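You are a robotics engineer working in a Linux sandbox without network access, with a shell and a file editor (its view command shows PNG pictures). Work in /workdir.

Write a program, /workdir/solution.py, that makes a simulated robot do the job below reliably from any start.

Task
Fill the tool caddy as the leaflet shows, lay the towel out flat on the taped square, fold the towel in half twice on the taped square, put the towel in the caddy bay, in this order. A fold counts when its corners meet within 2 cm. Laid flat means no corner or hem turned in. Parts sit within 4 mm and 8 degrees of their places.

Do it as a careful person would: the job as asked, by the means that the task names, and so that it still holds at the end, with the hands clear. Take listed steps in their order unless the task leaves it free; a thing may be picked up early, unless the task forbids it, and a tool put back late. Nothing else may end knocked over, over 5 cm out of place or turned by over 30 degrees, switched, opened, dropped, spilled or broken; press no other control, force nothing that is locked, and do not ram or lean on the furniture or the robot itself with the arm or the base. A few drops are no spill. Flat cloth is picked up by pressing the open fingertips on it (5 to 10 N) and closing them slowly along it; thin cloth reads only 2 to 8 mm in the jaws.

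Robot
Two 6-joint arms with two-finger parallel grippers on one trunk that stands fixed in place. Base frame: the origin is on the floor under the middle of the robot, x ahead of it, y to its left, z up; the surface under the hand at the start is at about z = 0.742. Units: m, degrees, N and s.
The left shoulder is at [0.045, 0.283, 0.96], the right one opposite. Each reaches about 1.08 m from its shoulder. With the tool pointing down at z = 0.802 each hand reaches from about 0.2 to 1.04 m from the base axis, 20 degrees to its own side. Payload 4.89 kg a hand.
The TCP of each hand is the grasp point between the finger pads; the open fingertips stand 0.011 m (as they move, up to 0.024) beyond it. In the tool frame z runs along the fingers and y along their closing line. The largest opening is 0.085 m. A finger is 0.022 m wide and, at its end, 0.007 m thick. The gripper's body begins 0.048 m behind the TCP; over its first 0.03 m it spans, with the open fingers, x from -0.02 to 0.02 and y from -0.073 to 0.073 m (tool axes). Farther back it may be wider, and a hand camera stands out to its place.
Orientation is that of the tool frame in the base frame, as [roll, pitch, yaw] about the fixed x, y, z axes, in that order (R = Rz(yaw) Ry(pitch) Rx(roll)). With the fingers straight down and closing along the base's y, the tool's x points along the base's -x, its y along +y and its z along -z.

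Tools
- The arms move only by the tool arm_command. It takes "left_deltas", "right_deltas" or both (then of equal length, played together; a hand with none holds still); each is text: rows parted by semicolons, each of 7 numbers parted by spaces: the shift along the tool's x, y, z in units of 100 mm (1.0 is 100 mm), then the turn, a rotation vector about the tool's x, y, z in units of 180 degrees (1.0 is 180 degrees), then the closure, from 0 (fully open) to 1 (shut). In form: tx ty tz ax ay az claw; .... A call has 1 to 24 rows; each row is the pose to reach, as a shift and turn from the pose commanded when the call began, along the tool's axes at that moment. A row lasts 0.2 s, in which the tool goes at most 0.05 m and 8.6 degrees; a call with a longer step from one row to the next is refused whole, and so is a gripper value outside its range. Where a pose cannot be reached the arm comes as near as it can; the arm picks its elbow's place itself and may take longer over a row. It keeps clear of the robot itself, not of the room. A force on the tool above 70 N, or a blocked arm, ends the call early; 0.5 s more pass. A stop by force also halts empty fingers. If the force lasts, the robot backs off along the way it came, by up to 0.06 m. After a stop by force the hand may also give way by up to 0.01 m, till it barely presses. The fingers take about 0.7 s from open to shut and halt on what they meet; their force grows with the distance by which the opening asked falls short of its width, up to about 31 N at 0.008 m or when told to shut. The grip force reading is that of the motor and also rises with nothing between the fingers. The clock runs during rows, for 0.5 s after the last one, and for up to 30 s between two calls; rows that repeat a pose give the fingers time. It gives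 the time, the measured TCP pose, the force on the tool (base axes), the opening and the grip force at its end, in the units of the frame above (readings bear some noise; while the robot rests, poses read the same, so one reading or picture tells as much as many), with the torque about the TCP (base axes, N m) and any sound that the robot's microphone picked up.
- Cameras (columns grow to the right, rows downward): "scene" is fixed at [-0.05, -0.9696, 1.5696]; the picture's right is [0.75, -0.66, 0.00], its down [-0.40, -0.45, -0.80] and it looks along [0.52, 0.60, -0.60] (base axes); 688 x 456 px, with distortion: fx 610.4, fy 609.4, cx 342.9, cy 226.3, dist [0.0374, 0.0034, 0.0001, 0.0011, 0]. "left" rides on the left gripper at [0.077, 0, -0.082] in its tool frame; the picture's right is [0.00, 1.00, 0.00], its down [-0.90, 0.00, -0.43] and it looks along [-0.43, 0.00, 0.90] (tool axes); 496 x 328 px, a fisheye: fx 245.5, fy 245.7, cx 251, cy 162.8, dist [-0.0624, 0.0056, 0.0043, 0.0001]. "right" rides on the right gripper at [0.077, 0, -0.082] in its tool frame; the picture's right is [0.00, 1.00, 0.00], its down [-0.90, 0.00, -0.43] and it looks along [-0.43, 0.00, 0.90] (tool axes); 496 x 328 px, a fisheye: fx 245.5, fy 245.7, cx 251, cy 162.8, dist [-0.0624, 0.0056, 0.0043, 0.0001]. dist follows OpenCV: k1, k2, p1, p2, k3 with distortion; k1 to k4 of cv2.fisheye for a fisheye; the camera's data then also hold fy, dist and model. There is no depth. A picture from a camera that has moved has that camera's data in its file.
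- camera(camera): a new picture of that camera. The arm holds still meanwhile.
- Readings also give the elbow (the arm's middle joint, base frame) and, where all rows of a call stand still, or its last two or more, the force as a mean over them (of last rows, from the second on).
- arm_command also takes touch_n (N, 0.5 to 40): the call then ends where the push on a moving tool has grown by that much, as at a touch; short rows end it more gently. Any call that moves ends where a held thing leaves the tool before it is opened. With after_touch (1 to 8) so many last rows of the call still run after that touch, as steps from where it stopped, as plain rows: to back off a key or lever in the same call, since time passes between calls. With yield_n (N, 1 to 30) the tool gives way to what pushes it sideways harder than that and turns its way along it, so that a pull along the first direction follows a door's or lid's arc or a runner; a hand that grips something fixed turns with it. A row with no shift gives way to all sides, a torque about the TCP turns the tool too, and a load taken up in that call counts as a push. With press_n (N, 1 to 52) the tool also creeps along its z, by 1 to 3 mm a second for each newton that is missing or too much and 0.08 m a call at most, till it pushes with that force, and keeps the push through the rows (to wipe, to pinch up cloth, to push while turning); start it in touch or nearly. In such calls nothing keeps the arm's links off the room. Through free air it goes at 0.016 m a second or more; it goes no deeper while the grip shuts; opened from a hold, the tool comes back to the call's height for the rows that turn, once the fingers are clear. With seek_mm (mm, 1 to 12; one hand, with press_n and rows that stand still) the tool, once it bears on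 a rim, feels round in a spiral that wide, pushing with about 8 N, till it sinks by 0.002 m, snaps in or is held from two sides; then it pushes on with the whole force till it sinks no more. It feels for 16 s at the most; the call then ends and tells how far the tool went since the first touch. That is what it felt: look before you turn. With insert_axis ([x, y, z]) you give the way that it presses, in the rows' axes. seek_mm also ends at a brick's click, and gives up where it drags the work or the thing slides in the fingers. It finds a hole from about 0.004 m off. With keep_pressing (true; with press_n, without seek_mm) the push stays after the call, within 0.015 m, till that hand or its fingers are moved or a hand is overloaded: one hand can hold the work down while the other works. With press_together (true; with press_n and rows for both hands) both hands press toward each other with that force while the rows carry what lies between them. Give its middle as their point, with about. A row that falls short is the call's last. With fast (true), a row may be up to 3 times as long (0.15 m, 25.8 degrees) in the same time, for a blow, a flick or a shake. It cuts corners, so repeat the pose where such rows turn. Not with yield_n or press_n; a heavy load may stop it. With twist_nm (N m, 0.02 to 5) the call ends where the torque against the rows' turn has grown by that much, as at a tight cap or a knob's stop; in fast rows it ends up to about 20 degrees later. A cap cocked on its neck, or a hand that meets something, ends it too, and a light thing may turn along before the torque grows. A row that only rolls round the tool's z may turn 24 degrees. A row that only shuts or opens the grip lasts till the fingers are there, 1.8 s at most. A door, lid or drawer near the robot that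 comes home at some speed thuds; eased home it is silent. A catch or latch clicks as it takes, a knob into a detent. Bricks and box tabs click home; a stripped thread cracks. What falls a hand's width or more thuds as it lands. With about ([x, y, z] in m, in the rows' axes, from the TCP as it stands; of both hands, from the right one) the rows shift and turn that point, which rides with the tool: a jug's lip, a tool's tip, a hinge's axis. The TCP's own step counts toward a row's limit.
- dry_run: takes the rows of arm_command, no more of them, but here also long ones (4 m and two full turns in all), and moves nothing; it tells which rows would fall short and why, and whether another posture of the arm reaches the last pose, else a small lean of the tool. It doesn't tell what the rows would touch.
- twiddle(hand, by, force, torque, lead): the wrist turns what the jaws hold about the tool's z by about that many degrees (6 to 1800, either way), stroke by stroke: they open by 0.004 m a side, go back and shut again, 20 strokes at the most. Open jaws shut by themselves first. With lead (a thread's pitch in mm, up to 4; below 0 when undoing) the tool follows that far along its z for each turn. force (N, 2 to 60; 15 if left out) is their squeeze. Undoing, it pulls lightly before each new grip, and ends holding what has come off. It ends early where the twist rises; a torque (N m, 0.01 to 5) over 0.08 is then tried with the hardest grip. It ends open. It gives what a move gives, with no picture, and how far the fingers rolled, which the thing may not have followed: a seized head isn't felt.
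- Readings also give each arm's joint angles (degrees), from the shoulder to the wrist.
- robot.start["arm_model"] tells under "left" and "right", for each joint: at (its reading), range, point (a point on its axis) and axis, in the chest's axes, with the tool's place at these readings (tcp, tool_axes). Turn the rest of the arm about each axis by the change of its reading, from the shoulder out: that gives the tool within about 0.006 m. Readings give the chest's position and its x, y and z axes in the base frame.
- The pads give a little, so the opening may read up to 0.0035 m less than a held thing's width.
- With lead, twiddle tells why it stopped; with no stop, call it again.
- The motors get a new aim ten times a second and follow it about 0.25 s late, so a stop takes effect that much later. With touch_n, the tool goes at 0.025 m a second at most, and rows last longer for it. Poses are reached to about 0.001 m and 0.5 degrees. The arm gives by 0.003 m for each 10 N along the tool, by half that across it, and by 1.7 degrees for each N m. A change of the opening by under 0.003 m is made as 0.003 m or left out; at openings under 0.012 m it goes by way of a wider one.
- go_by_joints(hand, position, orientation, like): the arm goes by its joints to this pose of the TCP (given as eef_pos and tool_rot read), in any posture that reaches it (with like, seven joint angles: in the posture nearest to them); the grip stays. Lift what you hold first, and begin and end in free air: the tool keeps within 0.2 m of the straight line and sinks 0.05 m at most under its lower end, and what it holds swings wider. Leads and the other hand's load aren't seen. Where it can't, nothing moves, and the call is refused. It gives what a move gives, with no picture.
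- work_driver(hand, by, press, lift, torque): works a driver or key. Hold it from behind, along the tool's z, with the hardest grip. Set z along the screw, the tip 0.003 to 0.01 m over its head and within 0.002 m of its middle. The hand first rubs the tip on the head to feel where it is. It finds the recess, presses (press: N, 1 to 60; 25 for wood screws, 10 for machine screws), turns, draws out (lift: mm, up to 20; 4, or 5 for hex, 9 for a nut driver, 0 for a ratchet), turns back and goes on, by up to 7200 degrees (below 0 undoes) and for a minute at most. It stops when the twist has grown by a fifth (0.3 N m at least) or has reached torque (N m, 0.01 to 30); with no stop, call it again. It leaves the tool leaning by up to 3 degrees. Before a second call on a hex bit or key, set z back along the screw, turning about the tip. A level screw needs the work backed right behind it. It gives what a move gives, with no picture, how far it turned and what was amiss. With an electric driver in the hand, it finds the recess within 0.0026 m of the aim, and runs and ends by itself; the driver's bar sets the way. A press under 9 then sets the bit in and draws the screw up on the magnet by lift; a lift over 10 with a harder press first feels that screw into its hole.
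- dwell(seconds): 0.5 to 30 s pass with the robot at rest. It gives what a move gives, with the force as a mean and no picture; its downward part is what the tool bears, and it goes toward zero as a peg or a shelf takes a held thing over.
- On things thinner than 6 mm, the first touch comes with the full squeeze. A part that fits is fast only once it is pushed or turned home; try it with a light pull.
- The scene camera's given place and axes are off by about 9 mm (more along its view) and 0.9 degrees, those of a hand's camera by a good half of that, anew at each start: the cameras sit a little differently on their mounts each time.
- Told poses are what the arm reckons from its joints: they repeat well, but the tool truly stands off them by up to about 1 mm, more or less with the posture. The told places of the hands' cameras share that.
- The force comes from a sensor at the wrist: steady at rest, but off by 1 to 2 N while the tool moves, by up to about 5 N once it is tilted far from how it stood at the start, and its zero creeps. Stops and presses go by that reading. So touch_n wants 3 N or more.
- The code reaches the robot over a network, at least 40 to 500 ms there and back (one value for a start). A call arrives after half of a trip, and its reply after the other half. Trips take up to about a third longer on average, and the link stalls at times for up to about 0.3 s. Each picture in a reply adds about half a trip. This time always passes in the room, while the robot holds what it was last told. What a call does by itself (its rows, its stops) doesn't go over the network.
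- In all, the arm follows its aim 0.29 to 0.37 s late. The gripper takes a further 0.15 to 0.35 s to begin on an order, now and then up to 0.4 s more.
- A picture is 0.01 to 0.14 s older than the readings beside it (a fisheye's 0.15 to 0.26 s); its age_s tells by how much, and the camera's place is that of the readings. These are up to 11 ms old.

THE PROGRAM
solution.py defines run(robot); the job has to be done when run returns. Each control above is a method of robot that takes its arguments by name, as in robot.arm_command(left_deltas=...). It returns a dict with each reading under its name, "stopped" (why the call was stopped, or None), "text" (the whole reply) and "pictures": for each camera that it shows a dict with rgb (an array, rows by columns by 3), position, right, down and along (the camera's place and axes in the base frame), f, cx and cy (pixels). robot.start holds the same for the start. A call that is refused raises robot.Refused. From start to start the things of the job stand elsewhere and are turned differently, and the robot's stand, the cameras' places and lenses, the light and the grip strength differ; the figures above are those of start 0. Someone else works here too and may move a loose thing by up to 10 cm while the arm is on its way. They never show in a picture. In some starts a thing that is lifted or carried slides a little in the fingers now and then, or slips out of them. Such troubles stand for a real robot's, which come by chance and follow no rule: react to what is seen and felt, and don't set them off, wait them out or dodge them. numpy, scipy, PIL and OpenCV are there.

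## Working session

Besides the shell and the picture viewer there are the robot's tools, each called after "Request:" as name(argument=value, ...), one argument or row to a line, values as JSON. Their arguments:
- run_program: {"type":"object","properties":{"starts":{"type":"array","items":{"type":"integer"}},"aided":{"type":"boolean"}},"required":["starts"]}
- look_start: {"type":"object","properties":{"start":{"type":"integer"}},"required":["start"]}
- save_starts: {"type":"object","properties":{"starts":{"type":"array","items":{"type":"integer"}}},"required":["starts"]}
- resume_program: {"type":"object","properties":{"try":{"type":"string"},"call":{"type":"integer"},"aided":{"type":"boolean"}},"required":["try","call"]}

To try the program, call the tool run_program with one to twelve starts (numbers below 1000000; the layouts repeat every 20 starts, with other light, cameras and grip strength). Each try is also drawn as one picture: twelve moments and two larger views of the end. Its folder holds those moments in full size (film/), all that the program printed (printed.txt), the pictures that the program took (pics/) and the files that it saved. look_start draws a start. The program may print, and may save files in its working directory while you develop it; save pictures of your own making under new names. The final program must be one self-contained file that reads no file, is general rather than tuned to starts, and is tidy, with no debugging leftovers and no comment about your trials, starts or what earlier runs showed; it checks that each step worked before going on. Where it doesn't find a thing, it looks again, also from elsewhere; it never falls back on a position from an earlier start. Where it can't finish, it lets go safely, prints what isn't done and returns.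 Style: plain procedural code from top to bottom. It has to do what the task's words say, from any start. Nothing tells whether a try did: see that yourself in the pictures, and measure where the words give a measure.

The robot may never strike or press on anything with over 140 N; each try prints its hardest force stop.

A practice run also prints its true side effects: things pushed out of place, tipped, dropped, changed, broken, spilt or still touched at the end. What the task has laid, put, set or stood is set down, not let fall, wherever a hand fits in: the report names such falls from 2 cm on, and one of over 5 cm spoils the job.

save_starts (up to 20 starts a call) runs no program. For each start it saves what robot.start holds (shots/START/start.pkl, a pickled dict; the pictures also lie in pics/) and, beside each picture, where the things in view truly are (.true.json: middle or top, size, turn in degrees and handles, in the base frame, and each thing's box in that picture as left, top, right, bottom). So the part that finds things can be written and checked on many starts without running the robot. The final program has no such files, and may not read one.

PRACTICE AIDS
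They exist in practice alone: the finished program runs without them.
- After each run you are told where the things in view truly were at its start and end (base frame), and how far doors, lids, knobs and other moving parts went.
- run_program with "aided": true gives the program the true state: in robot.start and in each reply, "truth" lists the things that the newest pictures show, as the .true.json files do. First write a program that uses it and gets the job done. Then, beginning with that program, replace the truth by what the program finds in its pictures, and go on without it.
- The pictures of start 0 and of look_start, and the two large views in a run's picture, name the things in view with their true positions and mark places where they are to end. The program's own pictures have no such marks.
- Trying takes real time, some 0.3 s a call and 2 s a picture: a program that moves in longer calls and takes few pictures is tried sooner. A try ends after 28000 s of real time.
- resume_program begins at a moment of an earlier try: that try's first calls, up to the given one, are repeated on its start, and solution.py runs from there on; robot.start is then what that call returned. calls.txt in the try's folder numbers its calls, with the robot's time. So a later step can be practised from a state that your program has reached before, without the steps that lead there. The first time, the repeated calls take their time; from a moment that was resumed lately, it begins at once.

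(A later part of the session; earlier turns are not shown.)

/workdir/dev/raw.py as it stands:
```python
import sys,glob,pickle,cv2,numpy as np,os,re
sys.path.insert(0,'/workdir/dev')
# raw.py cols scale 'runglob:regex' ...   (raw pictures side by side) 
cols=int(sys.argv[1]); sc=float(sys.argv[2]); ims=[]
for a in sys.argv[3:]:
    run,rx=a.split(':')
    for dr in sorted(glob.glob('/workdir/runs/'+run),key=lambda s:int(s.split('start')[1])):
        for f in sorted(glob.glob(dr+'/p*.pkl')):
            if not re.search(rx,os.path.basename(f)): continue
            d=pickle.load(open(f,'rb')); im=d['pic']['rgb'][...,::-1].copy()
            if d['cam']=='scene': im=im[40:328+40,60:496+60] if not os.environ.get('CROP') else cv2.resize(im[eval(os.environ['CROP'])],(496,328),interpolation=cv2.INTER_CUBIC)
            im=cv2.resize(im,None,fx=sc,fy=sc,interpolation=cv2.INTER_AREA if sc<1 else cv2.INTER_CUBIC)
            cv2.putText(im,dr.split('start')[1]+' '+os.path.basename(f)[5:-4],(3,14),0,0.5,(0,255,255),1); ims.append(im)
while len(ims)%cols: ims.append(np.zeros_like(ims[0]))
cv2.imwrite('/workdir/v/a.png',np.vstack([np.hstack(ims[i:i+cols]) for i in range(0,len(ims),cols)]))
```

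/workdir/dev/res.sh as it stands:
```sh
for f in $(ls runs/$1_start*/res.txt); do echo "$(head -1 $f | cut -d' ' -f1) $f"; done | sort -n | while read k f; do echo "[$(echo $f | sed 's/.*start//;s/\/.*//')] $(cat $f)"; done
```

Request:
run_program(
  starts=[672,673,674,675,676,677,678,679,662,663,665,670],
  aided=true,
)

```text
start 672: the program ran to its end; ended at 381 s after 190 calls; force stops 1, the hardest at 70 N; side effects: none; picture: runs/095_start672/film.png
truly, at the start (base frame, m): tool caddy middle [0.461, -0.128, 0.756], turned -94.0 degrees; agate mortar middle [0.338, -0.327, 0.761], turned -89.0 degrees; brass sieve middle [0.411, -0.326, 0.76], turned -89.0 degrees; agate pestle middle [0.469, -0.325, 0.783], turned -89.0 degrees; powder brush middle [0.52, -0.324, 0.797], turned -89.0 degrees; micro spatula middle [0.571, -0.323, 0.802], turned -89.0 degrees; towel middle [0.404, 0.161, 0.759], its own corners [[0.346, 0.117, 0.743], [0.35, 0.208, 0.75], [0.454, 0.306, 0.744], [0.504, 0.074, 0.743]], 33% lying open; taped square top [0.5, 0.26, 0.742], turned -90.0 degrees; caddy bay top [0.424, -0.126, 0.746], turned -94.0 degrees; grinding kit leaflet middle [0.765, -0.224, 0.875], turned -93.0 degrees; white drying tray middle [0.451, -0.325, 0.754], turned -89.0 degrees
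truly, at the end (base frame, m): tool caddy middle [0.461, -0.128, 0.756], turned -94.0 degrees; agate mortar middle [0.338, -0.327, 0.761], turned -89.0 degrees; brass sieve middle [0.411, -0.326, 0.76], turned -89.0 degrees; agate pestle middle [0.469, -0.325, 0.783], turned -89.0 degrees; powder brush middle [0.52, -0.324, 0.797], turned -89.0 degrees; micro spatula middle [0.571, -0.323, 0.802], turned -89.0 degrees; towel middle [0.397, -0.076, 0.759], its own corners [[0.454, -0.204, 0.754], [0.485, -0.047, 0.747], [0.488, -0.05, 0.748], [0.458, -0.202, 0.75]], 30% lying open; taped square top [0.5, 0.26, 0.742], turned -90.0 degrees; caddy bay top [0.424, -0.126, 0.746], turned -94.0 degrees; white drying tray middle [0.451, -0.325, 0.754], turned -89.0 degrees; grinding kit leaflet middle [0.765, -0.224, 0.875], turned -93.0 degrees

start 673: the program ran to its end; ended at 257 s after 135 calls; force stops 0; side effects: none; picture: runs/095_start673/film.png
truly, at the start (base frame, m): tool caddy middle [0.474, -0.273, 0.756], turned -83.0 degrees; agate mortar middle [0.377, -0.475, 0.761], turned -90.0 degrees; brass sieve middle [0.45, -0.475, 0.76], turned -90.0 degrees; agate pestle middle [0.508, -0.475, 0.783], turned -90.0 degrees; powder brush middle [0.559, -0.475, 0.797], turned -90.0 degrees; micro spatula middle [0.61, -0.475, 0.802], turned -90.0 degrees; towel middle [0.453, 0.022, 0.758], its own corners [[0.393, -0.031, 0.743], [0.412, 0.093, 0.767], [0.476, 0.177, 0.743], [0.557, -0.067, 0.743]], 34% lying open; taped square top [0.55, 0.11, 0.742], turned -90.0 degrees; caddy bay top [0.438, -0.277, 0.746], turned -83.0 degrees; white drying tray middle [0.49, -0.475, 0.754], turned -90.0 degrees; grinding kit leaflet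 middle [0.802, -0.348, 0.875], turned -94.0 degrees
truly, at the end (base frame, m): tool caddy middle [0.474, -0.273, 0.756], turned -83.0 degrees; agate mortar middle [0.377, -0.475, 0.761], turned -90.0 degrees; brass sieve middle [0.45, -0.475, 0.76], turned -90.0 degrees; agate pestle middle [0.508, -0.475, 0.783], turned -90.0 degrees; powder brush middle [0.559, -0.475, 0.797], turned -90.0 degrees; micro spatula middle [0.61, -0.475, 0.802], turned -90.0 degrees; towel middle [0.417, -0.276, 0.76], its own corners [[0.511, -0.339, 0.749], [0.491, -0.291, 0.747], [0.5, -0.348, 0.747], [0.507, -0.341, 0.747]], 23% lying open; taped square top [0.55, 0.11, 0.742], turned -90.0 degrees; caddy bay top [0.438, -0.277, 0.746], turned -83.0 degrees; white drying tray middle [0.49, -0.475, 0.754], turned -90.0 degrees; grinding kit leaflet middle [0.802, -0.348, 0.875], turned -94.0 degrees

start 674: the program ran to its end; ended at 451 s after 265 calls; force stops 0; side effects: none; picture: runs/095_start674/film.png
truly, at the start (base frame, m): tool caddy middle [0.587, -0.17, 0.756], turned -87.0 degrees; agate mortar middle [0.475, -0.381, 0.761], turned -86.0 degrees; brass sieve middle [0.548, -0.375, 0.76], turned -86.0 degrees; agate pestle middle [0.606, -0.371, 0.783], turned -86.0 degrees; powder brush middle [0.656, -0.367, 0.797], turned -86.0 degrees; micro spatula middle [0.707, -0.363, 0.802], turned -86.0 degrees; towel middle [0.594, 0.152, 0.758], its own corners [[0.543, 0.095, 0.743], [0.514, 0.178, 0.744], [0.6, 0.307, 0.743], [0.693, 0.071, 0.743]], 32% lying open; taped square top [0.65, 0.21, 0.742], turned -90.0 degrees; caddy bay top [0.55, -0.172, 0.746], turned -87.0 degrees; white drying tray middle [0.588, -0.372, 0.754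], turned -86.0 degrees; grinding kit leaflet middle [0.915, -0.261, 0.875], turned -79.0 degrees
truly, at the end (base frame, m): tool caddy middle [0.587, -0.17, 0.756], turned -87.0 degrees; agate mortar middle [0.475, -0.381, 0.761], turned -86.0 degrees; brass sieve middle [0.548, -0.375, 0.76], turned -86.0 degrees; agate pestle middle [0.606, -0.371, 0.783], turned -86.0 degrees; powder brush middle [0.656, -0.367, 0.797], turned -86.0 degrees; micro spatula middle [0.707, -0.363, 0.802], turned -86.0 degrees; towel middle [0.547, -0.183, 0.752], its own corners [[0.635, -0.248, 0.754], [0.611, -0.261, 0.747], [0.613, -0.26, 0.748], [0.629, -0.226, 0.751]], 24% lying open; taped square top [0.65, 0.21, 0.742], turned -90.0 degrees; caddy bay top [0.55, -0.172, 0.746], turned -87.0 degrees; white drying tray middle [0.588, -0.372, 0.754], turned -86.0 degrees; grinding kit leaflet middle [0.915, -0.261, 0.875], turned -79.0 degrees

start 675: the program ran to its end; ended at 266 s after 139 calls; force stops 0; side effects: none; picture: runs/095_start675/film.png
truly, at the start (base frame, m): tool caddy middle [0.485, -0.072, 0.756], turned -90.0 degrees; agate mortar middle [0.38, -0.279, 0.761], turned -85.0 degrees; brass sieve middle [0.453, -0.273, 0.76], turned -85.0 degrees; agate pestle middle [0.51, -0.268, 0.783], turned -85.0 degrees; powder brush middle [0.561, -0.263, 0.797], turned -85.0 degrees; micro spatula middle [0.612, -0.258, 0.802], turned -85.0 degrees; towel middle [0.524, 0.289, 0.759], its own corners [[0.472, 0.219, 0.743], [0.514, 0.358, 0.744], [0.54, 0.443, 0.743], [0.606, 0.214, 0.743]], 30% lying open; taped square top [0.55, 0.31, 0.742], turned -90.0 degrees; caddy bay top [0.448, -0.072, 0.746], turned -90.0 degrees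; grinding kit leaflet middle [0.797, -0.072, 0.875], turned -83.0 degrees; white drying tray middle [0.492, -0.269, 0.754], turned -85.0 degrees
truly, at the end (base frame, m): tool caddy middle [0.485, -0.072, 0.756], turned -90.0 degrees; agate mortar middle [0.38, -0.279, 0.761], turned -85.0 degrees; brass sieve middle [0.453, -0.273, 0.76], turned -85.0 degrees; agate pestle middle [0.51, -0.268, 0.783], turned -85.0 degrees; powder brush middle [0.561, -0.263, 0.797], turned -85.0 degrees; micro spatula middle [0.612, -0.258, 0.802], turned -85.0 degrees; towel middle [0.451, -0.074, 0.753], its own corners [[0.53, -0.15, 0.756], [0.526, -0.141, 0.747], [0.535, -0.145, 0.749], [0.532, -0.151, 0.751]], 25% lying open; taped square top [0.55, 0.31, 0.742], turned -90.0 degrees; caddy bay top [0.448, -0.072, 0.746], turned -90.0 degrees; white drying tray middle [0.492, -0.269, 0.754], turned -85.0 degrees; grinding kit leaflet middle [0.797, -0.072, 0.875], turned -83.0 degrees

start 676: the program ran to its end; ended at 247 s after 137 calls; force stops 0; side effects: none; picture: runs/095_start676/film.png
truly, at the start (base frame, m): tool caddy middle [0.556, -0.236, 0.756], turned -92.0 degrees; agate mortar middle [0.427, -0.425, 0.761], turned -90.0 degrees; brass sieve middle [0.5, -0.425, 0.76], turned -90.0 degrees; agate pestle middle [0.558, -0.425, 0.783], turned -90.0 degrees; powder brush middle [0.609, -0.425, 0.797], turned -90.0 degrees; micro spatula middle [0.66, -0.425, 0.802], turned -90.0 degrees; towel middle [0.538, 0.105, 0.761], its own corners [[0.503, 0.056, 0.743], [0.475, 0.144, 0.763], [0.528, 0.254, 0.743], [0.649, 0.052, 0.743]], 31% lying open; taped square top [0.6, 0.16, 0.742], turned -90.0 degrees; caddy bay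 top [0.52, -0.235, 0.746], turned -92.0 degrees; white drying tray middle [0.54, -0.425, 0.754], turned -90.0 degrees; grinding kit leaflet middle [0.88, -0.246, 0.875], turned -75.0 degrees
truly, at the end (base frame, m): tool caddy middle [0.556, -0.236, 0.756], turned -92.0 degrees; agate mortar middle [0.427, -0.425, 0.761], turned -90.0 degrees; brass sieve middle [0.5, -0.425, 0.76], turned -90.0 degrees; agate pestle middle [0.558, -0.425, 0.783], turned -90.0 degrees; powder brush middle [0.609, -0.425, 0.797], turned -90.0 degrees; micro spatula middle [0.66, -0.425, 0.802], turned -90.0 degrees; towel middle [0.516, -0.233, 0.751], its own corners [[0.596, -0.305, 0.756], [0.577, -0.31, 0.747], [0.575, -0.319, 0.747], [0.605, -0.304, 0.752]], 27% lying open; taped square top [0.6, 0.16, 0.742], turned -90.0 degrees; caddy bay top [0.52, -0.235, 0.746], turned -92.0 degrees; white drying tray middle [0.54, -0.425, 0.754], turned -90.0 degrees; grinding kit leaflet middle [0.88, -0.246, 0.875], turned -75.0 degrees

start 677: the program ran to its end; ended at 289 s after 163 calls; force stops 0; side effects: none; picture: runs/095_start677/film.png
truly, at the start (base frame, m): tool caddy middle [0.656, -0.13, 0.756], turned -86.0 degrees; agate mortar middle [0.527, -0.325, 0.761], turned -90.0 degrees; brass sieve middle [0.6, -0.325, 0.76], turned -90.0 degrees; agate pestle middle [0.658, -0.325, 0.783], turned -90.0 degrees; powder brush middle [0.709, -0.325, 0.797], turned -90.0 degrees; micro spatula middle [0.76, -0.325, 0.802], turned -90.0 degrees; towel middle [0.584, 0.196, 0.758], its own corners [[0.53, 0.137, 0.743], [0.538, 0.246, 0.762], [0.601, 0.358, 0.743], [0.66, 0.127, 0.743]], 32% lying open; taped square top [0.7, 0.26,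 0.742], turned -90.0 degrees; caddy bay top [0.62, -0.132, 0.746], turned -86.0 degrees; white drying tray middle [0.64, -0.325, 0.754], turned -90.0 degrees; grinding kit leaflet middle [0.998, -0.183, 0.875], turned -104.0 degrees
truly, at the end (base frame, m): tool caddy middle [0.656, -0.13, 0.756], turned -86.0 degrees; agate mortar middle [0.527, -0.325, 0.761], turned -90.0 degrees; brass sieve middle [0.6, -0.325, 0.76], turned -90.0 degrees; agate pestle middle [0.658, -0.325, 0.783], turned -90.0 degrees; powder brush middle [0.709, -0.325, 0.797], turned -90.0 degrees; micro spatula middle [0.76, -0.325, 0.802], turned -90.0 degrees; towel middle [0.623, -0.127, 0.753], its own corners [[0.698, -0.196, 0.752], [0.695, -0.194, 0.747], [0.695, -0.207, 0.747], [0.72, -0.193, 0.751]], 26% lying open; taped square top [0.7, 0.26, 0.742], turned -90.0 degrees; caddy bay top [0.62, -0.132, 0.746], turned -86.0 degrees; white drying tray middle [0.64, -0.325, 0.754], turned -90.0 degrees; grinding kit leaflet middle [0.998, -0.183, 0.875], turned -104.0 degrees

start 678: the program ran to its end; ended at 293 s after 161 calls; force stops 0; side effects: none; picture: runs/095_start678/film.png
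truly, at the start (base frame, m): tool caddy middle [0.602, -0.076, 0.756], turned -89.0 degrees; agate mortar middle [0.48, -0.279, 0.761], turned -91.0 degrees; brass sieve middle [0.553, -0.28, 0.76], turned -91.0 degrees; agate pestle middle [0.611, -0.281, 0.783], turned -91.0 degrees; powder brush middle [0.662, -0.282, 0.797], turned -91.0 degrees; micro spatula middle [0.713, -0.282, 0.802], turned -91.0 degrees; towel middle [0.532, 0.275, 0.758], its own corners [[0.473, 0.214, 0.743], [0.475, 0.334, 0.756], [0.536, 0.43, 0.743], [0.63, 0.195, 0.743]], 33% lying open; taped square top [0.65, 0.31, 0.742], turned -90.0 degrees; caddy bay top [0.566, -0.077, 0.746], turned -89.0 degrees; white drying tray middle [0.593, -0.281, 0.754], turned -91.0 degrees; grinding kit leaflet middle [0.928, -0.083, 0.875], turned -99.0 degrees
truly, at the end (base frame, m): tool caddy middle [0.602, -0.076, 0.756], turned -89.0 degrees; agate mortar middle [0.48, -0.279, 0.761], turned -91.0 degrees; brass sieve middle [0.553, -0.28, 0.76], turned -91.0 degrees; agate pestle middle [0.611, -0.281, 0.783], turned -91.0 degrees; powder brush middle [0.662, -0.282, 0.797], turned -91.0 degrees; micro spatula middle [0.713, -0.282, 0.802], turned -91.0 degrees; towel middle [0.562, -0.077, 0.752], its own corners [[0.642, -0.154, 0.759], [0.636, -0.147, 0.747], [0.637, -0.153, 0.749], [0.648, -0.151, 0.756]], 26% lying open; taped square top [0.65, 0.31, 0.742], turned -90.0 degrees; caddy bay top [0.566, -0.077, 0.746], turned -89.0 degrees; white drying tray middle [0.593, -0.281, 0.754], turned -91.0 degrees; grinding kit leaflet middle [0.928, -0.083, 0.875], turned -99.0 degrees

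start 679: the program ran to its end; ended at 266 s after 141 calls; force stops 0; side effects: none; picture: runs/095_start679/film.png
truly, at the start (base frame, m): tool caddy middle [0.563, -0.135, 0.756], turned -90.0 degrees; agate mortar middle [0.477, -0.325, 0.761], turned -90.0 degrees; brass sieve middle [0.55, -0.325, 0.76], turned -90.0 degrees; agate pestle middle [0.608, -0.325, 0.783], turned -90.0 degrees; powder brush middle [0.659, -0.325, 0.797], turned -90.0 degrees; micro spatula middle [0.71, -0.325, 0.802], turned -90.0 degrees; towel middle [0.624, 0.205, 0.759], its own corners [[0.56, 0.149, 0.743], [0.554, 0.249, 0.76], [0.66, 0.366, 0.743], [0.717, 0.119, 0.743]], 35% lying open; taped square top [0.65, 0.26, 0.742], turned -90.0 degrees; caddy bay top [0.527, -0.135, 0.746], turned -90.0 degrees; white drying tray middle [0.59, -0.325, 0.754], turned -90.0 degrees; grinding kit leaflet middle [0.923, -0.193, 0.875], turned -70.0 degrees
truly, at the end (base frame, m): tool caddy middle [0.563, -0.135, 0.756], turned -90.0 degrees; agate mortar middle [0.477, -0.325, 0.761], turned -90.0 degrees; brass sieve middle [0.55, -0.325, 0.76], turned -90.0 degrees; agate pestle middle [0.608, -0.325, 0.783], turned -90.0 degrees; powder brush middle [0.659, -0.325, 0.797], turned -90.0 degrees; micro spatula middle [0.71, -0.325, 0.802], turned -90.0 degrees; towel middle [0.529, -0.139, 0.754], its own corners [[0.6, -0.222, 0.753], [0.599, -0.211, 0.747], [0.607, -0.212, 0.749], [0.607, -0.217, 0.752]], 25% lying open; taped square top [0.65, 0.26, 0.742], turned -90.0 degrees; caddy bay top [0.527, -0.135, 0.746], turned -90.0 degrees; white drying tray middle [0.59, -0.325, 0.754], turned -90.0 degrees; grinding kit leaflet middle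 [0.923, -0.193, 0.875], turned -70.0 degrees

start 662: the program ran to its end; ended at 307 s after 158 calls; force stops 0; side effects: none; picture: runs/095_start662/film.png
truly, at the start (base frame, m): tool caddy middle [0.447, -0.068, 0.756], turned -161.0 degrees; agate mortar middle [0.327, -0.325, 0.761], turned -90.0 degrees; brass sieve middle [0.4, -0.325, 0.76], turned -90.0 degrees; agate pestle middle [0.458, -0.325, 0.783], turned -90.0 degrees; powder brush middle [0.509, -0.325, 0.797], turned -90.0 degrees; micro spatula middle [0.56, -0.325, 0.802], turned -90.0 degrees; towel middle [0.4, 0.183, 0.759], its own corners [[0.331, 0.112, 0.743], [0.33, 0.197, 0.762], [0.423, 0.341, 0.743], [0.489, 0.111, 0.764]], 33% lying open; taped square top [0.5, 0.26, 0.742], turned -90.0 degrees; caddy bay top [0.435, -0.034, 0.746], turned -161.0 degrees; grinding kit leaflet middle [0.755, -0.2, 0.875], turned -98.0 degrees; white drying tray middle [0.44, -0.325, 0.754], turned -90.0 degrees
truly, at the end (base frame, m): tool caddy middle [0.447, -0.068, 0.756], turned -161.0 degrees; agate mortar middle [0.327, -0.325, 0.761], turned -90.0 degrees; brass sieve middle [0.4, -0.325, 0.76], turned -90.0 degrees; agate pestle middle [0.458, -0.325, 0.783], turned -90.0 degrees; powder brush middle [0.509, -0.325, 0.797], turned -90.0 degrees; micro spatula middle [0.56, -0.325, 0.802], turned -90.0 degrees; towel middle [0.432, -0.033, 0.752], its own corners [[0.521, -0.088, 0.761], [0.525, -0.083, 0.747], [0.529, -0.084, 0.748], [0.529, -0.087, 0.751]], 26% lying open; taped square top [0.5, 0.26, 0.742], turned -90.0 degrees; caddy bay top [0.435, -0.034, 0.746], turned -161.0 degrees; white drying tray middle [0.44, -0.325, 0.754], turned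 -90.0 degrees; grinding kit leaflet middle [0.755, -0.2, 0.875], turned -98.0 degrees

start 663: the program ran to its end; ended at 245 s after 136 calls; force stops 0; side effects: none; picture: runs/095_start663/film.png
truly, at the start (base frame, m): tool caddy middle [0.522, -0.098, 0.756], turned 178.0 degrees; agate mortar middle [0.377, -0.325, 0.761], turned -90.0 degrees; brass sieve middle [0.45, -0.325, 0.76], turned -90.0 degrees; agate pestle middle [0.508, -0.325, 0.783], turned -90.0 degrees; powder brush middle [0.559, -0.325, 0.797], turned -90.0 degrees; micro spatula middle [0.61, -0.325, 0.802], turned -90.0 degrees; towel middle [0.438, 0.155, 0.758], its own corners [[0.396, 0.101, 0.743], [0.373, 0.196, 0.757], [0.438, 0.306, 0.743], [0.537, 0.076, 0.743]], 32% lying open; taped square top [0.55, 0.26, 0.742], turned -90.0 degrees; caddy bay top [0.524, -0.062, 0.746], turned 178.0 degrees; grinding kit leaflet middle [0.825, -0.132, 0.875], turned -96.0 degrees; white drying tray middle [0.49, -0.325, 0.754], turned -90.0 degrees
truly, at the end (base frame, m): tool caddy middle [0.522, -0.098, 0.756], turned 178.0 degrees; agate mortar middle [0.377, -0.325, 0.761], turned -90.0 degrees; brass sieve middle [0.45, -0.325, 0.76], turned -90.0 degrees; agate pestle middle [0.508, -0.325, 0.783], turned -90.0 degrees; powder brush middle [0.559, -0.325, 0.797], turned -90.0 degrees; micro spatula middle [0.61, -0.325, 0.802], turned -90.0 degrees; towel middle [0.526, -0.062, 0.752], its own corners [[0.6, -0.138, 0.757], [0.601, -0.141, 0.747], [0.609, -0.137, 0.749], [0.607, -0.135, 0.755]], 26% lying open; taped square top [0.55, 0.26, 0.742], turned -90.0 degrees; caddy bay top [0.524, -0.062, 0.746], turned 178.0 degrees; grinding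 kit leaflet middle [0.825, -0.132, 0.875], turned -96.0 degrees; white drying tray middle [0.49, -0.325, 0.754], turned -90.0 degrees

start 665: the program ran to its end; ended at 238 s after 134 calls; force stops 0; side effects: none; picture: runs/095_start665/film.png
truly, at the start (base frame, m): tool caddy middle [0.594, -0.176, 0.756], turned -94.0 degrees; agate mortar middle [0.485, -0.382, 0.761], turned -92.0 degrees; brass sieve middle [0.558, -0.384, 0.76], turned -92.0 degrees; agate pestle middle [0.616, -0.386, 0.783], turned -92.0 degrees; powder brush middle [0.667, -0.387, 0.797], turned -92.0 degrees; micro spatula middle [0.718, -0.389, 0.802], turned -92.0 degrees; towel middle [0.582, 0.112, 0.759], its own corners [[0.569, 0.026, 0.743], [0.506, 0.14, 0.769], [0.523, 0.265, 0.743], [0.676, 0.093, 0.743]], 33% lying open; taped square top [0.65, 0.21, 0.742], turned -90.0 degrees; caddy bay top [0.557, -0.173, 0.746], turned -94.0 degrees; white drying tray middle [0.598, -0.385, 0.754], turned -92.0 degrees; grinding kit leaflet middle [0.918, -0.289, 0.875], turned -76.0 degrees
truly, at the end (base frame, m): tool caddy middle [0.594, -0.176, 0.756], turned -94.0 degrees; agate mortar middle [0.485, -0.382, 0.761], turned -92.0 degrees; brass sieve middle [0.558, -0.384, 0.76], turned -92.0 degrees; agate pestle middle [0.616, -0.386, 0.783], turned -92.0 degrees; powder brush middle [0.667, -0.387, 0.797], turned -92.0 degrees; micro spatula middle [0.718, -0.389, 0.802], turned -92.0 degrees; towel middle [0.552, -0.173, 0.753], its own corners [[0.616, -0.255, 0.754], [0.627, -0.251, 0.747], [0.633, -0.255, 0.748], [0.62, -0.255, 0.753]], 25% lying open; taped square top [0.65, 0.21, 0.742], turned -90.0 degrees; caddy bay top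 [0.557, -0.173, 0.746], turned -94.0 degrees; white drying tray middle [0.598, -0.385, 0.754], turned -92.0 degrees; grinding kit leaflet middle [0.918, -0.289, 0.875], turned -76.0 degrees

start 670: the program ran to its end; ended at 283 s after 139 calls; force stops 0; side effects: none; picture: runs/095_start670/film.png
truly, at the start (base frame, m): tool caddy middle [0.629, -0.278, 0.756], turned -94.0 degrees; agate mortar middle [0.527, -0.475, 0.761], turned -90.0 degrees; brass sieve middle [0.6, -0.475, 0.76], turned -90.0 degrees; agate pestle middle [0.658, -0.475, 0.783], turned -90.0 degrees; powder brush middle [0.709, -0.475, 0.797], turned -90.0 degrees; micro spatula middle [0.76, -0.475, 0.802], turned -90.0 degrees; towel middle [0.677, 0.07, 0.758], its own corners [[0.62, 0.022, 0.743], [0.6, 0.106, 0.754], [0.714, 0.229, 0.743], [0.776, -0.017, 0.743]], 36% lying open; taped square top [0.7, 0.11, 0.742], turned -90.0 degrees; caddy bay top [0.593, -0.275, 0.746], turned -94.0 degrees; white drying tray middle [0.64, -0.475, 0.754], turned -90.0 degrees
truly, at the end (base frame, m): tool caddy middle [0.629, -0.278, 0.756], turned -94.0 degrees; agate mortar middle [0.527, -0.475, 0.761], turned -90.0 degrees; brass sieve middle [0.6, -0.475, 0.76], turned -90.0 degrees; agate pestle middle [0.658, -0.475, 0.783], turned -90.0 degrees; powder brush middle [0.709, -0.475, 0.797], turned -90.0 degrees; micro spatula middle [0.76, -0.475, 0.802], turned -90.0 degrees; towel middle [0.593, -0.273, 0.752], its own corners [[0.664, -0.355, 0.758], [0.65, -0.366, 0.747], [0.652, -0.367, 0.748], [0.671, -0.349, 0.756]], 26% lying open; taped square top [0.7, 0.11, 0.742], turned -90.0 degrees; caddy bay top [0.593, -0.275, 0.746], turned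 -94.0 degrees; white drying tray middle [0.64, -0.475, 0.754], turned -90.0 degrees; grinding kit leaflet middle [0.972, -0.339, 0.875], turned -87.0 degrees
```

```bash
cd /workdir; bash dev/res.sh 095 | cut -c1-135; grep -n "stopped\|force" runs/095_start672/log.txt | cut -c1-420 | head
```

```text
[675] 0
lay z[1,1,1,2] open 0.97 top 10 a1.026 hem32 g[32,28] curl ->fold_first
  ONCE  [1,4,1] [-1,3,2] top 12 len [180,179] at [31,-42] ->fold_second g[24,41]
  TWICE [4,-1,3] [5,-6,9] [-1,-4,14] S7/13 ->stow g[56,69] share0.00 z[55]
  pre16 [9,-3,7] [6,-10,9] [4,-9,14] S11/13 g[52] share0.00 z[80]
  pre30 [9,-3,7] [7,-9,9] [5,-9,13] S11/13
  BAY   [9,-4,7] [6,-10,9] [4,-9,14] S11/13 True centre [4,0] t265
PRINT The caddy is filled, and the towel lies in its bay, folded twice.
[674] 1
lay z[1,1,1,1] open 0.99 top 10 a1.027 hem32 g[23,29] curl ->fold_first
  ONCE  [4,-4,0] [-4,1,2] top 14 len [179,181] at [-27,-40] ->fold_second g[40,40]
  ONCE  [4,-4,0] [3,2,1] top 14 len [178,175] at [-39,-46] ->fold_second g[32,52] share0.00 z[55]
  TWICE [-3,-5,3] [26,5,5] [13,5,18] S30/30 ->stow g[95,68] share0.00 z[56]
  pre16 [-1,-4,2] [27,6,4] [20,5,8] S29/29 g[92] share0.83 z[77]
  pre30 [-2,-4,2] [28,4,4] [19,4,8] S30/30
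  TWICE [-1,-4,2] [28,5,3] [20,4,8] S30/30 ->stow
  pre16 [-1,-3,2] [24,15,1] [20,6,1] S31/31 g[65] share0.98 z[80]
  pre30 [-1,-3,2] [25,13,1] [21,5,1] S31/31
  TWICE [-1,-4,2] [24,14,1] [21,4,2] S31/31 ->stow
  pre16 [3,5,1] [25,22,1] [23,14,3] S33/33 g[68] share0.84 z[67]
  pre30 [4,6,1] [29,19,1] [26,11,3] S34/34
  TWICE [4,3,2] [31,14,2] [26,5,4] S34/34 ->stow
  pre16 [4,6,1] [30,11,1] [26,8,2] S32/32 g[101] share0.68 z[41]
  pre30 [4,6,1] [30,10,1] [25,7,3] S31/31
  TWICE [3,5,2] [31,6,2] [25,3,6] S31/31 ->stow
  pre16 [1,1,6] [14,38,5] [22,20,11] S40/40 g[124] share0.00 z[61]
  pre30 [1,1,6] [17,37,5] [22,19,5] S40/40
  BAY   [2,1,6] [20,34,9] [25,12,12] S39/39 True centre [-4,-11] t450
PRINT The caddy is filled, and the towel lies in its bay, folded twice.
[663] 2
lay z[1,1,1,1] open 1.00 top 10 a1.028 hem32 g[29,24] curl ->fold_first
  ONCE  [-5,5,1] [-5,4,2] top 11 len [180,181] at [29,17] ->fold_second g[29,24]
  TWICE [5,4,2] [4,6,11] [-2,3,13] S6/12 ->stow g[89,53] share0.00 z[51]
  pre16 [8,4,6] [6,6,15] [-1,4,18] S9/15 g[60] share0.00 z[69]
  pre30 [8,5,7] [7,6,13] [-1,4,16] S9/12
  BAY   [8,4,7] [6,6,13] [-1,3,15] S9/12 True centre [1,2] t244
PRINT The caddy is filled, and the towel lies in its bay, folded twice.
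[662] 3
lay z[1,15,1,17] open 0.99 top 17 a1.023 hem32 drawn hem32 g[22,22] curll ->uncurl
PRINT Looking at the towel again: the fingers closed without the towel.
lay z[1,1,1,17] open 0.99 top 17 a1.029 g[0] ->fold_first
  ONCE  [4,1,1] [-2,6,12] top 13 len [176,178] at [42,27] ->fold_second g[22,22]
  TWICE [1,-4,3] [5,-8,6] [-1,-1,14] S9/13 ->stow g[37,44] share0.00 z[56]
  pre16 [3,-2,6] [3,-4,9] [-6,-3,24] S9/20 g[52] share0.00 z[84]
  pre30 [4,-3,6] [2,-5,9] [-7,-4,21] S11/18
  BAY   [3,-2,6] [2,-5,9] [-5,-3,19] S8/15 True centre [-2,-3] t306
PRINT The caddy is filled, and the towel lies in its bay, folded twice.
[672] 4
lay z[1,5,1,2] open 0.99 top 10 a1.025 hem32 g[28,28] curl ->fold_first
lay z[1,12,2,2] open 0.99 top 12 a1.033 g[28,40] missl missl ->uncurl
lay z[1,9,1,1] open 1.00 top 9 a1.035 g[20] ->fold_first
  ONCE  [12,-6,0] [-4,-2,1] top 16 len [171,183] at [35,-39] ->fold_second g[28,32]
  TWICE [-5,-12,1] [2,-2,13] [-14,-1,12] S16/18 ->stow g[52,32] share0.00 z[68]
  pre16 [3,-3,6] [-17,-156,8] [-20,-159,12] S160/160 g[116] share0.00 z[72]
  pre30 [3,-3,6] [-17,-156,8] [-20,-159,12] S160/160
  BAY   [3,-3,6] [-17,-156,8] [-20,-159,12] S160/160 False centre [-31,48] t363
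PRINT Stopped because the towel was not found. Not done: putting the towel in the bay.
[679] 5
lay z[1,1,1,2] open 0.99 top 10 a1.023 hem32 g[29,35] curl ->fold_first
  ONCE  [5,1,1] [1,3,1] top 15 len [177,179] at [-30,-34] ->fold_second g[29,33]
  TWICE [2,-5,3] [3,-3,11] [-3,3,15] S8/14 ->stow g[48,59] share0.00 z[54]
  pre16 [8,0,7] [7,-5,10] [-2,-7,19] S12/17 g[59] share0.00 z[68]
  pre30 [8,-1,7] [8,-6,11] [0,-9,13] S11/12
  BAY   [8,-1,7] [8,-6,10] [1,-11,11] S12/12 True centre [2,-4] t265
PRINT The caddy is filled, and the towel lies in its bay, folded twice.
[677] 6
lay z[1,1,1,2] open 0.96 top 14 a1.021 hem32 g[24,44] curl ->fold_first
  ONCE  [7,-4,0] [-3,-4,1] top 15 len [170,184] at [-49,-40] ->fold_second g[40,28]
  ONCE  [10,-5,0] [7,-7,0] top 15 len [171,171] at [-62,-42] ->fold_second g[32,24] share0.84 z[1]
  TWICE [-5,-11,1] [22,1,10] [-6,11,6] S29/31 ->stow g[44,36] share0.00 z[60]
  pre16 [-2,-13,5] [24,0,9] [0,-1,10] S28/28 g[76] share0.00 z[78]
  pre30 [-2,-13,5] [24,0,9] [1,-1,10] S28/28
  BAY   [-1,-13,5] [25,0,9] [3,-2,10] S28/28 True centre [4,4] t289
PRINT The caddy is filled, and the towel lies in its bay, folded twice.
[676] 7
lay z[1,1,1,1] open 0.97 top 10 a1.024 hem32 g[24,24] curl ->fold_first
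  ONCE  [8,-8,0] [-7,-3,1] top 16 len [178,176] at [-24,-42] ->fold_second g[24,28]
  TWICE [-5,-10,1] [26,3,11] [1,3,19] S33/35 ->stow g[40,36] share0.00 z[66]
  pre16 [-2,-8,5] [28,9,11] [9,0,22] S34/34 g[116] share0.00 z[75]
  pre30 [-2,-9,5] [29,8,6] [20,10,8] S34/34
  BAY   [-2,-9,5] [28,7,10] [19,6,14] S33/33 True centre [-3,0] t246
PRINT The caddy is filled, and the towel lies in its bay, folded twice.
[678] 8
lay z[4,1,1,3] open 0.98 top 10 a1.021 hem32 g[32,28] curl ->fold_first
  ONCE  [1,-1,2] [-4,0,2] top 15 len [177,178] at [-37,-31] ->fold_second g[28,28]
  ONCE  [2,0,1] [0,2,2] top 15 len [175,174] at [-43,-29] ->fold_second g[40,64] share0.00 z[55]
  TWICE [0,-2,3] [15,2,14] [5,1,19] S15/19 ->stow g[40,76] share0.00 z[59]
  pre16 [2,-6,7] [12,-5,16] [4,-7,22] S13/18 g[76] share0.00 z[79]
  pre30 [2,-6,7] [13,-4,14] [6,-7,17] S13/16
  BAY   [1,-6,7] [12,-4,14] [6,-7,17] S12/15 True centre [-3,-1] t293
PRINT The caddy is filled, and the towel lies in its bay, folded twice.
[665] 9
lay z[1,1,1,2] open 0.98 top 11 a1.027 hem32 g[28,36] curl ->fold_first
  ONCE  [2,-1,1] [-4,3,2] top 14 len [180,180] at [-29,-34] ->fold_second g[32,32]
  TWICE [0,-2,2] [3,7,11] [-2,7,12] S10/13 ->stow g[108,60] share0.00 z[53]
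  pre16 [6,-4,6] [-7,-5,12] [-11,-5,13] S17/18 g[72] share0.00 z[63]
  pre30 [6,-3,6] [-6,-3,11] [-10,-4,12] S16/17
  BAY   [6,-4,6] [-7,-5,11] [-11,-5,12] S17/18 True centre [-5,-1] t237
PRINT The caddy is filled, and the towel lies in its bay, folded twice.
[673] 10
lay z[1,1,1,1] open 0.98 top 10 a1.028 hem32 g[33,29] curl ->fold_first
  ONCE  [0,2,1] [-5,4,2] top 10 len [180,178] at [33,-29] ->fold_second g[24,24]
  TWICE [4,0,2] [7,5,10] [4,7,13] S8/14 ->stow g[40,59] share0.00 z[53]
  pre16 [1,-58,5] [9,-50,5] [13,-49,6] S57/57 g[79] share0.00 z[61]
  pre30 [1,-58,5] [9,-50,5] [13,-49,6] S57/57
  BAY   [2,-58,5] [10,-52,5] [14,-50,7] S57/57 True centre [-20,4] t256
PRINT The caddy is filled, and the towel lies in its bay, folded twice.
[670] 11
lay z[1,3,1,2] open 0.99 top 10 a1.032 hem32 g[24,28] curl ->fold_first
  ONCE  [3,-2,1] [-11,2,0] top 15 len [179,181] at [-26,-34] ->fold_second g[24,28]
  TWICE [-1,-3,2] [13,18,13] [4,18,16] S25/27 ->stow g[40,32] share0.00 z[59]
  pre16 [2,-1,6] [17,18,15] [8,15,18] S24/26 g[64] share0.00 z[66]
  pre30 [2,-1,6] [20,19,12] [13,12,14] S27/27
  BAY   [2,-1,6] [20,19,14] [13,12,16] S27/28 True centre [1,2] t282
PRINT The caddy is filled, and the towel lies in its bay, folded twice.
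39: 40   72.1  289 carry              l [0.2866,0.4032,1.1264] F[0.4,-2.1,0.0] gap 0.0028 g3 | r [0.2868,0.1768,1.1261] F[-0.1,2.5,0.1] gap 0.0028 g6 {'touch_n': 3} ["stopped in row 15 (left hand): the force on the tool changed by as much as was asked; the commanded pose now lies on the row's line, as far along as the tool got"]
68: 69  137.2  666 carry              l [0.2868,0.4041,1.1261] F[0.4,-1.5,-0.2] gap 0.0028 g6 | r [0.2874,0.1769,1.1254] F[0.1,1.6,0.1] gap 0.0028 g3 {'touch_n': 3} ["stopped in row 10 (right hand): the force on the tool changed by as much as was asked; the commanded pose now lies on the row's line, as far along as the tool got"]
130:130  266.3 1197 pinch              l [0.392,0.2083,0.7692] F[0.7,-0.6,3.7] T[0.06,0.08,0.0] R[177.0,19.6,122.5] gap 0.0052 g20 | r [0.4524,0.1161,0.7681] F[-0.4,0.4,4.1] T[0.0,0.09,0.01] R[-176.3,0.2,-56.5] gap 0.0032 g7 {'press_n': 7} ['stops so far: 1, the hardest at 70 N', 'stopped in row 11 (left hand): the force on the tool passed its limit at 70 N (the readings are from after the stop); the commanded pose i
```

```bash
cd /workdir; ls runs/095_start676/ | grep -v "^film\|pics" | tr '\n' ' '; python3 dev/raw.py 4 0.8 '095_start67[0569]:right_arc' '095_start67[0569]:left_twice' '095_start67[0569]:left_once'; sed -n 130,150p runs/095_start672/log.txt | cut -c1-330
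```

```text
calls.txt log.txt p001_right_search.pkl p002_right_calibrate_right.pkl p003_right_calibrate_right.pkl p004_right_calibrate_right.pkl p005_right_calibrate_right.pkl p006_right_calibrate_right.pkl p007_right_calibrate_right.pkl p008_left_calibrate_left.pkl p009_left_calibrate_left.pkl p010_left_calibrate_left.pkl p011_left_calibrate_left.pkl p012_left_calibrate_left.pkl p013_left_look.pkl p014_left_look.pkl p015_left_still_there.pkl p016_right_still_there.pkl p017_left_look.pkl p018_left_slant.pkl p019_left_still_there.pkl p020_right_still_there.pkl p021_left_sight_corner.pkl p022_right_sight_corner.pkl p023_left_sight_corner.pkl p024_right_sight_corner.pkl p025_left_once.pkl p026_left_still_there.pkl p027_right_still_there.pkl p028_right_arc.pkl p029_left_twice.pkl p030_left_follow_caddy.pkl p031_left_still_there.pkl p032_left_lifted.pkl p033_left_prepat.pkl p034_left_prepat.pkl p035_left_bay.pkl printed.txt prog_used.py res.txt solution.py 130  266.3 1197 pinch              l [0.392,0.2083,0.7692] F[0.7,-0.6,3.7] T[0.06,0.08,0.0] R[177.0,19.6,122.5] gap 0.0052 g20 | r [0.4524,0.1161,0.7681] F[-0.4,0.4,4.1] T[0.0,0.09,0.01] R[-176.3,0.2,-56.5] gap 0.0032 g7 {'press_n': 7} ['stops so far: 1, the hardest at 70 N', 'stopped in row 11 (left hand): the force on the tool
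132  270.5 1232 carry              l [0.4306,0.2379,0.8259] F[0.3,-0.4,-0.1] gap 0.0048 g21 | r [0.4917,0.1456,0.823] F[-0.8,0.2,-0.4] gap 0.0032 g6  ['stops so far: 1, the hardest at 70 N']
133   pic 36 right arc
134  274.7 1276 carry              l [0.5797,0.3344,0.784] F[0.5,-0.5,1.2] gap 0.0048 g21 | r [0.6402,0.2429,0.7819] F[-0.1,0.5,0.4] gap 0.0032 g6  ['stops so far: 1, the hardest at 70 N']
135  277.2 1302 fold_second        l [0.5797,0.3344,0.784] F[0.4,-0.5,0.7] gap 0.0400 g0 | r [0.6403,0.2429,0.782] F[-0.2,0.6,0.3] gap 0.0404 g0  ['stops so far: 1, the hardest at 70 N']
136  279.0 1314 fold_second        l [0.6124,0.3569,0.7837] F[0.5,-0.6,0.2] gap 0.0400 g0 | r [0.6734,0.2655,0.7817] F[-0.1,0.3,0.2] gap 0.0404 g0  ['stops so far: 1, the hardest at 70 N']
137  280.4 1321 fold_second        l [0.6126,0.3569,0.8264] F[1.0,-0.1,-0.1] gap 0.0400 g0 | r [0.6744,0.2645,0.8257] F[-0.2,0.0,-0.1] gap 0.0404 g0  ['stops so far: 1, the hardest at 70 N']
138  282.3 1326 pat                l [0.602,0.336,0.8185] F[0.6,-0.1,0.5] gap 0.0000 g17 | r [0.6719,0.2293,0.8159] F[0.5,0.5,0.4] gap 0.0000 g16  ['stops so far: 1, the hardest at 70 N']
139  284.6 1338 pat                l [0.6043,0.3381,0.7781] F[1.0,-0.3,0.9] gap 0.0000 g17 | r [0.6742,0.2305,0.7761] F[0.1,0.1,0.6] gap 0.0000 g16  ['stops so far: 1, the hardest at 70 N']
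140  286.7 1355 pat                l [0.6077,0.3374,0.7727] F[-0.5,0.2,6.6] T[0.09,0.1,0.0] R[179.7,19.8,123.0] gap 0.0000 g17 | r [0.6767,0.2325,0.7707] F[-0.9,-0.9,7.1] T[0.01,0.0,0.03] R[-179.6,0.0,-56.9] gap 0.0000 g16 {'press_n': 7} ['stops so far: 1, the hardest at 70 N']
141  288.0 1365 pat                l [0.6079,0.3377,0.8133] F[0.6,-0.3,-0.1] gap 0.0000 g16 | r [0.6767,0.2325,0.8115] F[0.3,0.3,-0.6] gap 0.0000 g15  ['stops so far: 1, the hardest at 70 N']
142  289.7 1368 pat                l [0.6128,0.3438,0.8186] F[0.8,-0.4,0.2] gap 0.0000 g16 | r [0.6832,0.237,0.8169] F[0.4,0.7,0.3] gap 0.0000 g15  ['stops so far: 1, the hardest at 70 N']
143  292.0 1379 pat                l [0.6159,0.3451,0.7779] F[0.7,-0.5,0.6] gap 0.0000 g17 | r [0.6859,0.2379,0.7759] F[0.3,-0.1,0.2] gap 0.0000 g16  ['stops so far: 1, the hardest at 70 N']
144  294.2 1394 pat                l [0.6201,0.345,0.7725] F[-0.5,-0.6,5.6] T[0.09,0.14,0.0] R[-179.8,19.9,123.2] gap 0.0000 g17 | r [0.6885,0.2403,0.7704] F[-0.6,-0.6,6.5] T[-0.06,0.07,0.01] R[-178.9,0.5,-56.8] gap 0.0000 g16 {'press_n': 7} ['stops so far: 1, the hardest at 70 N']
145  295.5 1403 pat                l [0.6197,0.345,0.8138] F[0.4,-0.2,-0.3] gap 0.0000 g17 | r [0.6886,0.2402,0.8104] F[0.1,0.3,-0.5] gap 0.0000 g15  ['stops so far: 1, the hardest at 70 N']
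146  301.2 1418 park_right         r [0.4076,-0.2337,1.0048] F[0.1,0.7,0.0] gap 0.0724 g0  ['stops so far: 1, the hardest at 70 N']
147  302.6 1421 park_right         r [0.4001,-0.3198,1.0201] F[0.5,0.4,0.0] gap 0.0852 g0  ['stops so far: 1, the hardest at 70 N']
148  305.5 1426 spyv               l [0.6261,0.2607,0.9462] F[0.2,0.5,0.3] gap 0.0852 g0  ['stops so far: 1, the hardest at 70 N']
149   pic 37 left twice
##   TWICE [-5,-12,1] [2,-2,13] [-14,-1,12] S16/18 ->stow g[52,32] share0.00 z[68]
150  309.1 1434 follow_caddy       l [0.4826,-0.126,0.9469] F[0.1,0.2,-0.1] gap 0.0852 g0  ['stops so far: 1, the hardest at 70 N']
```

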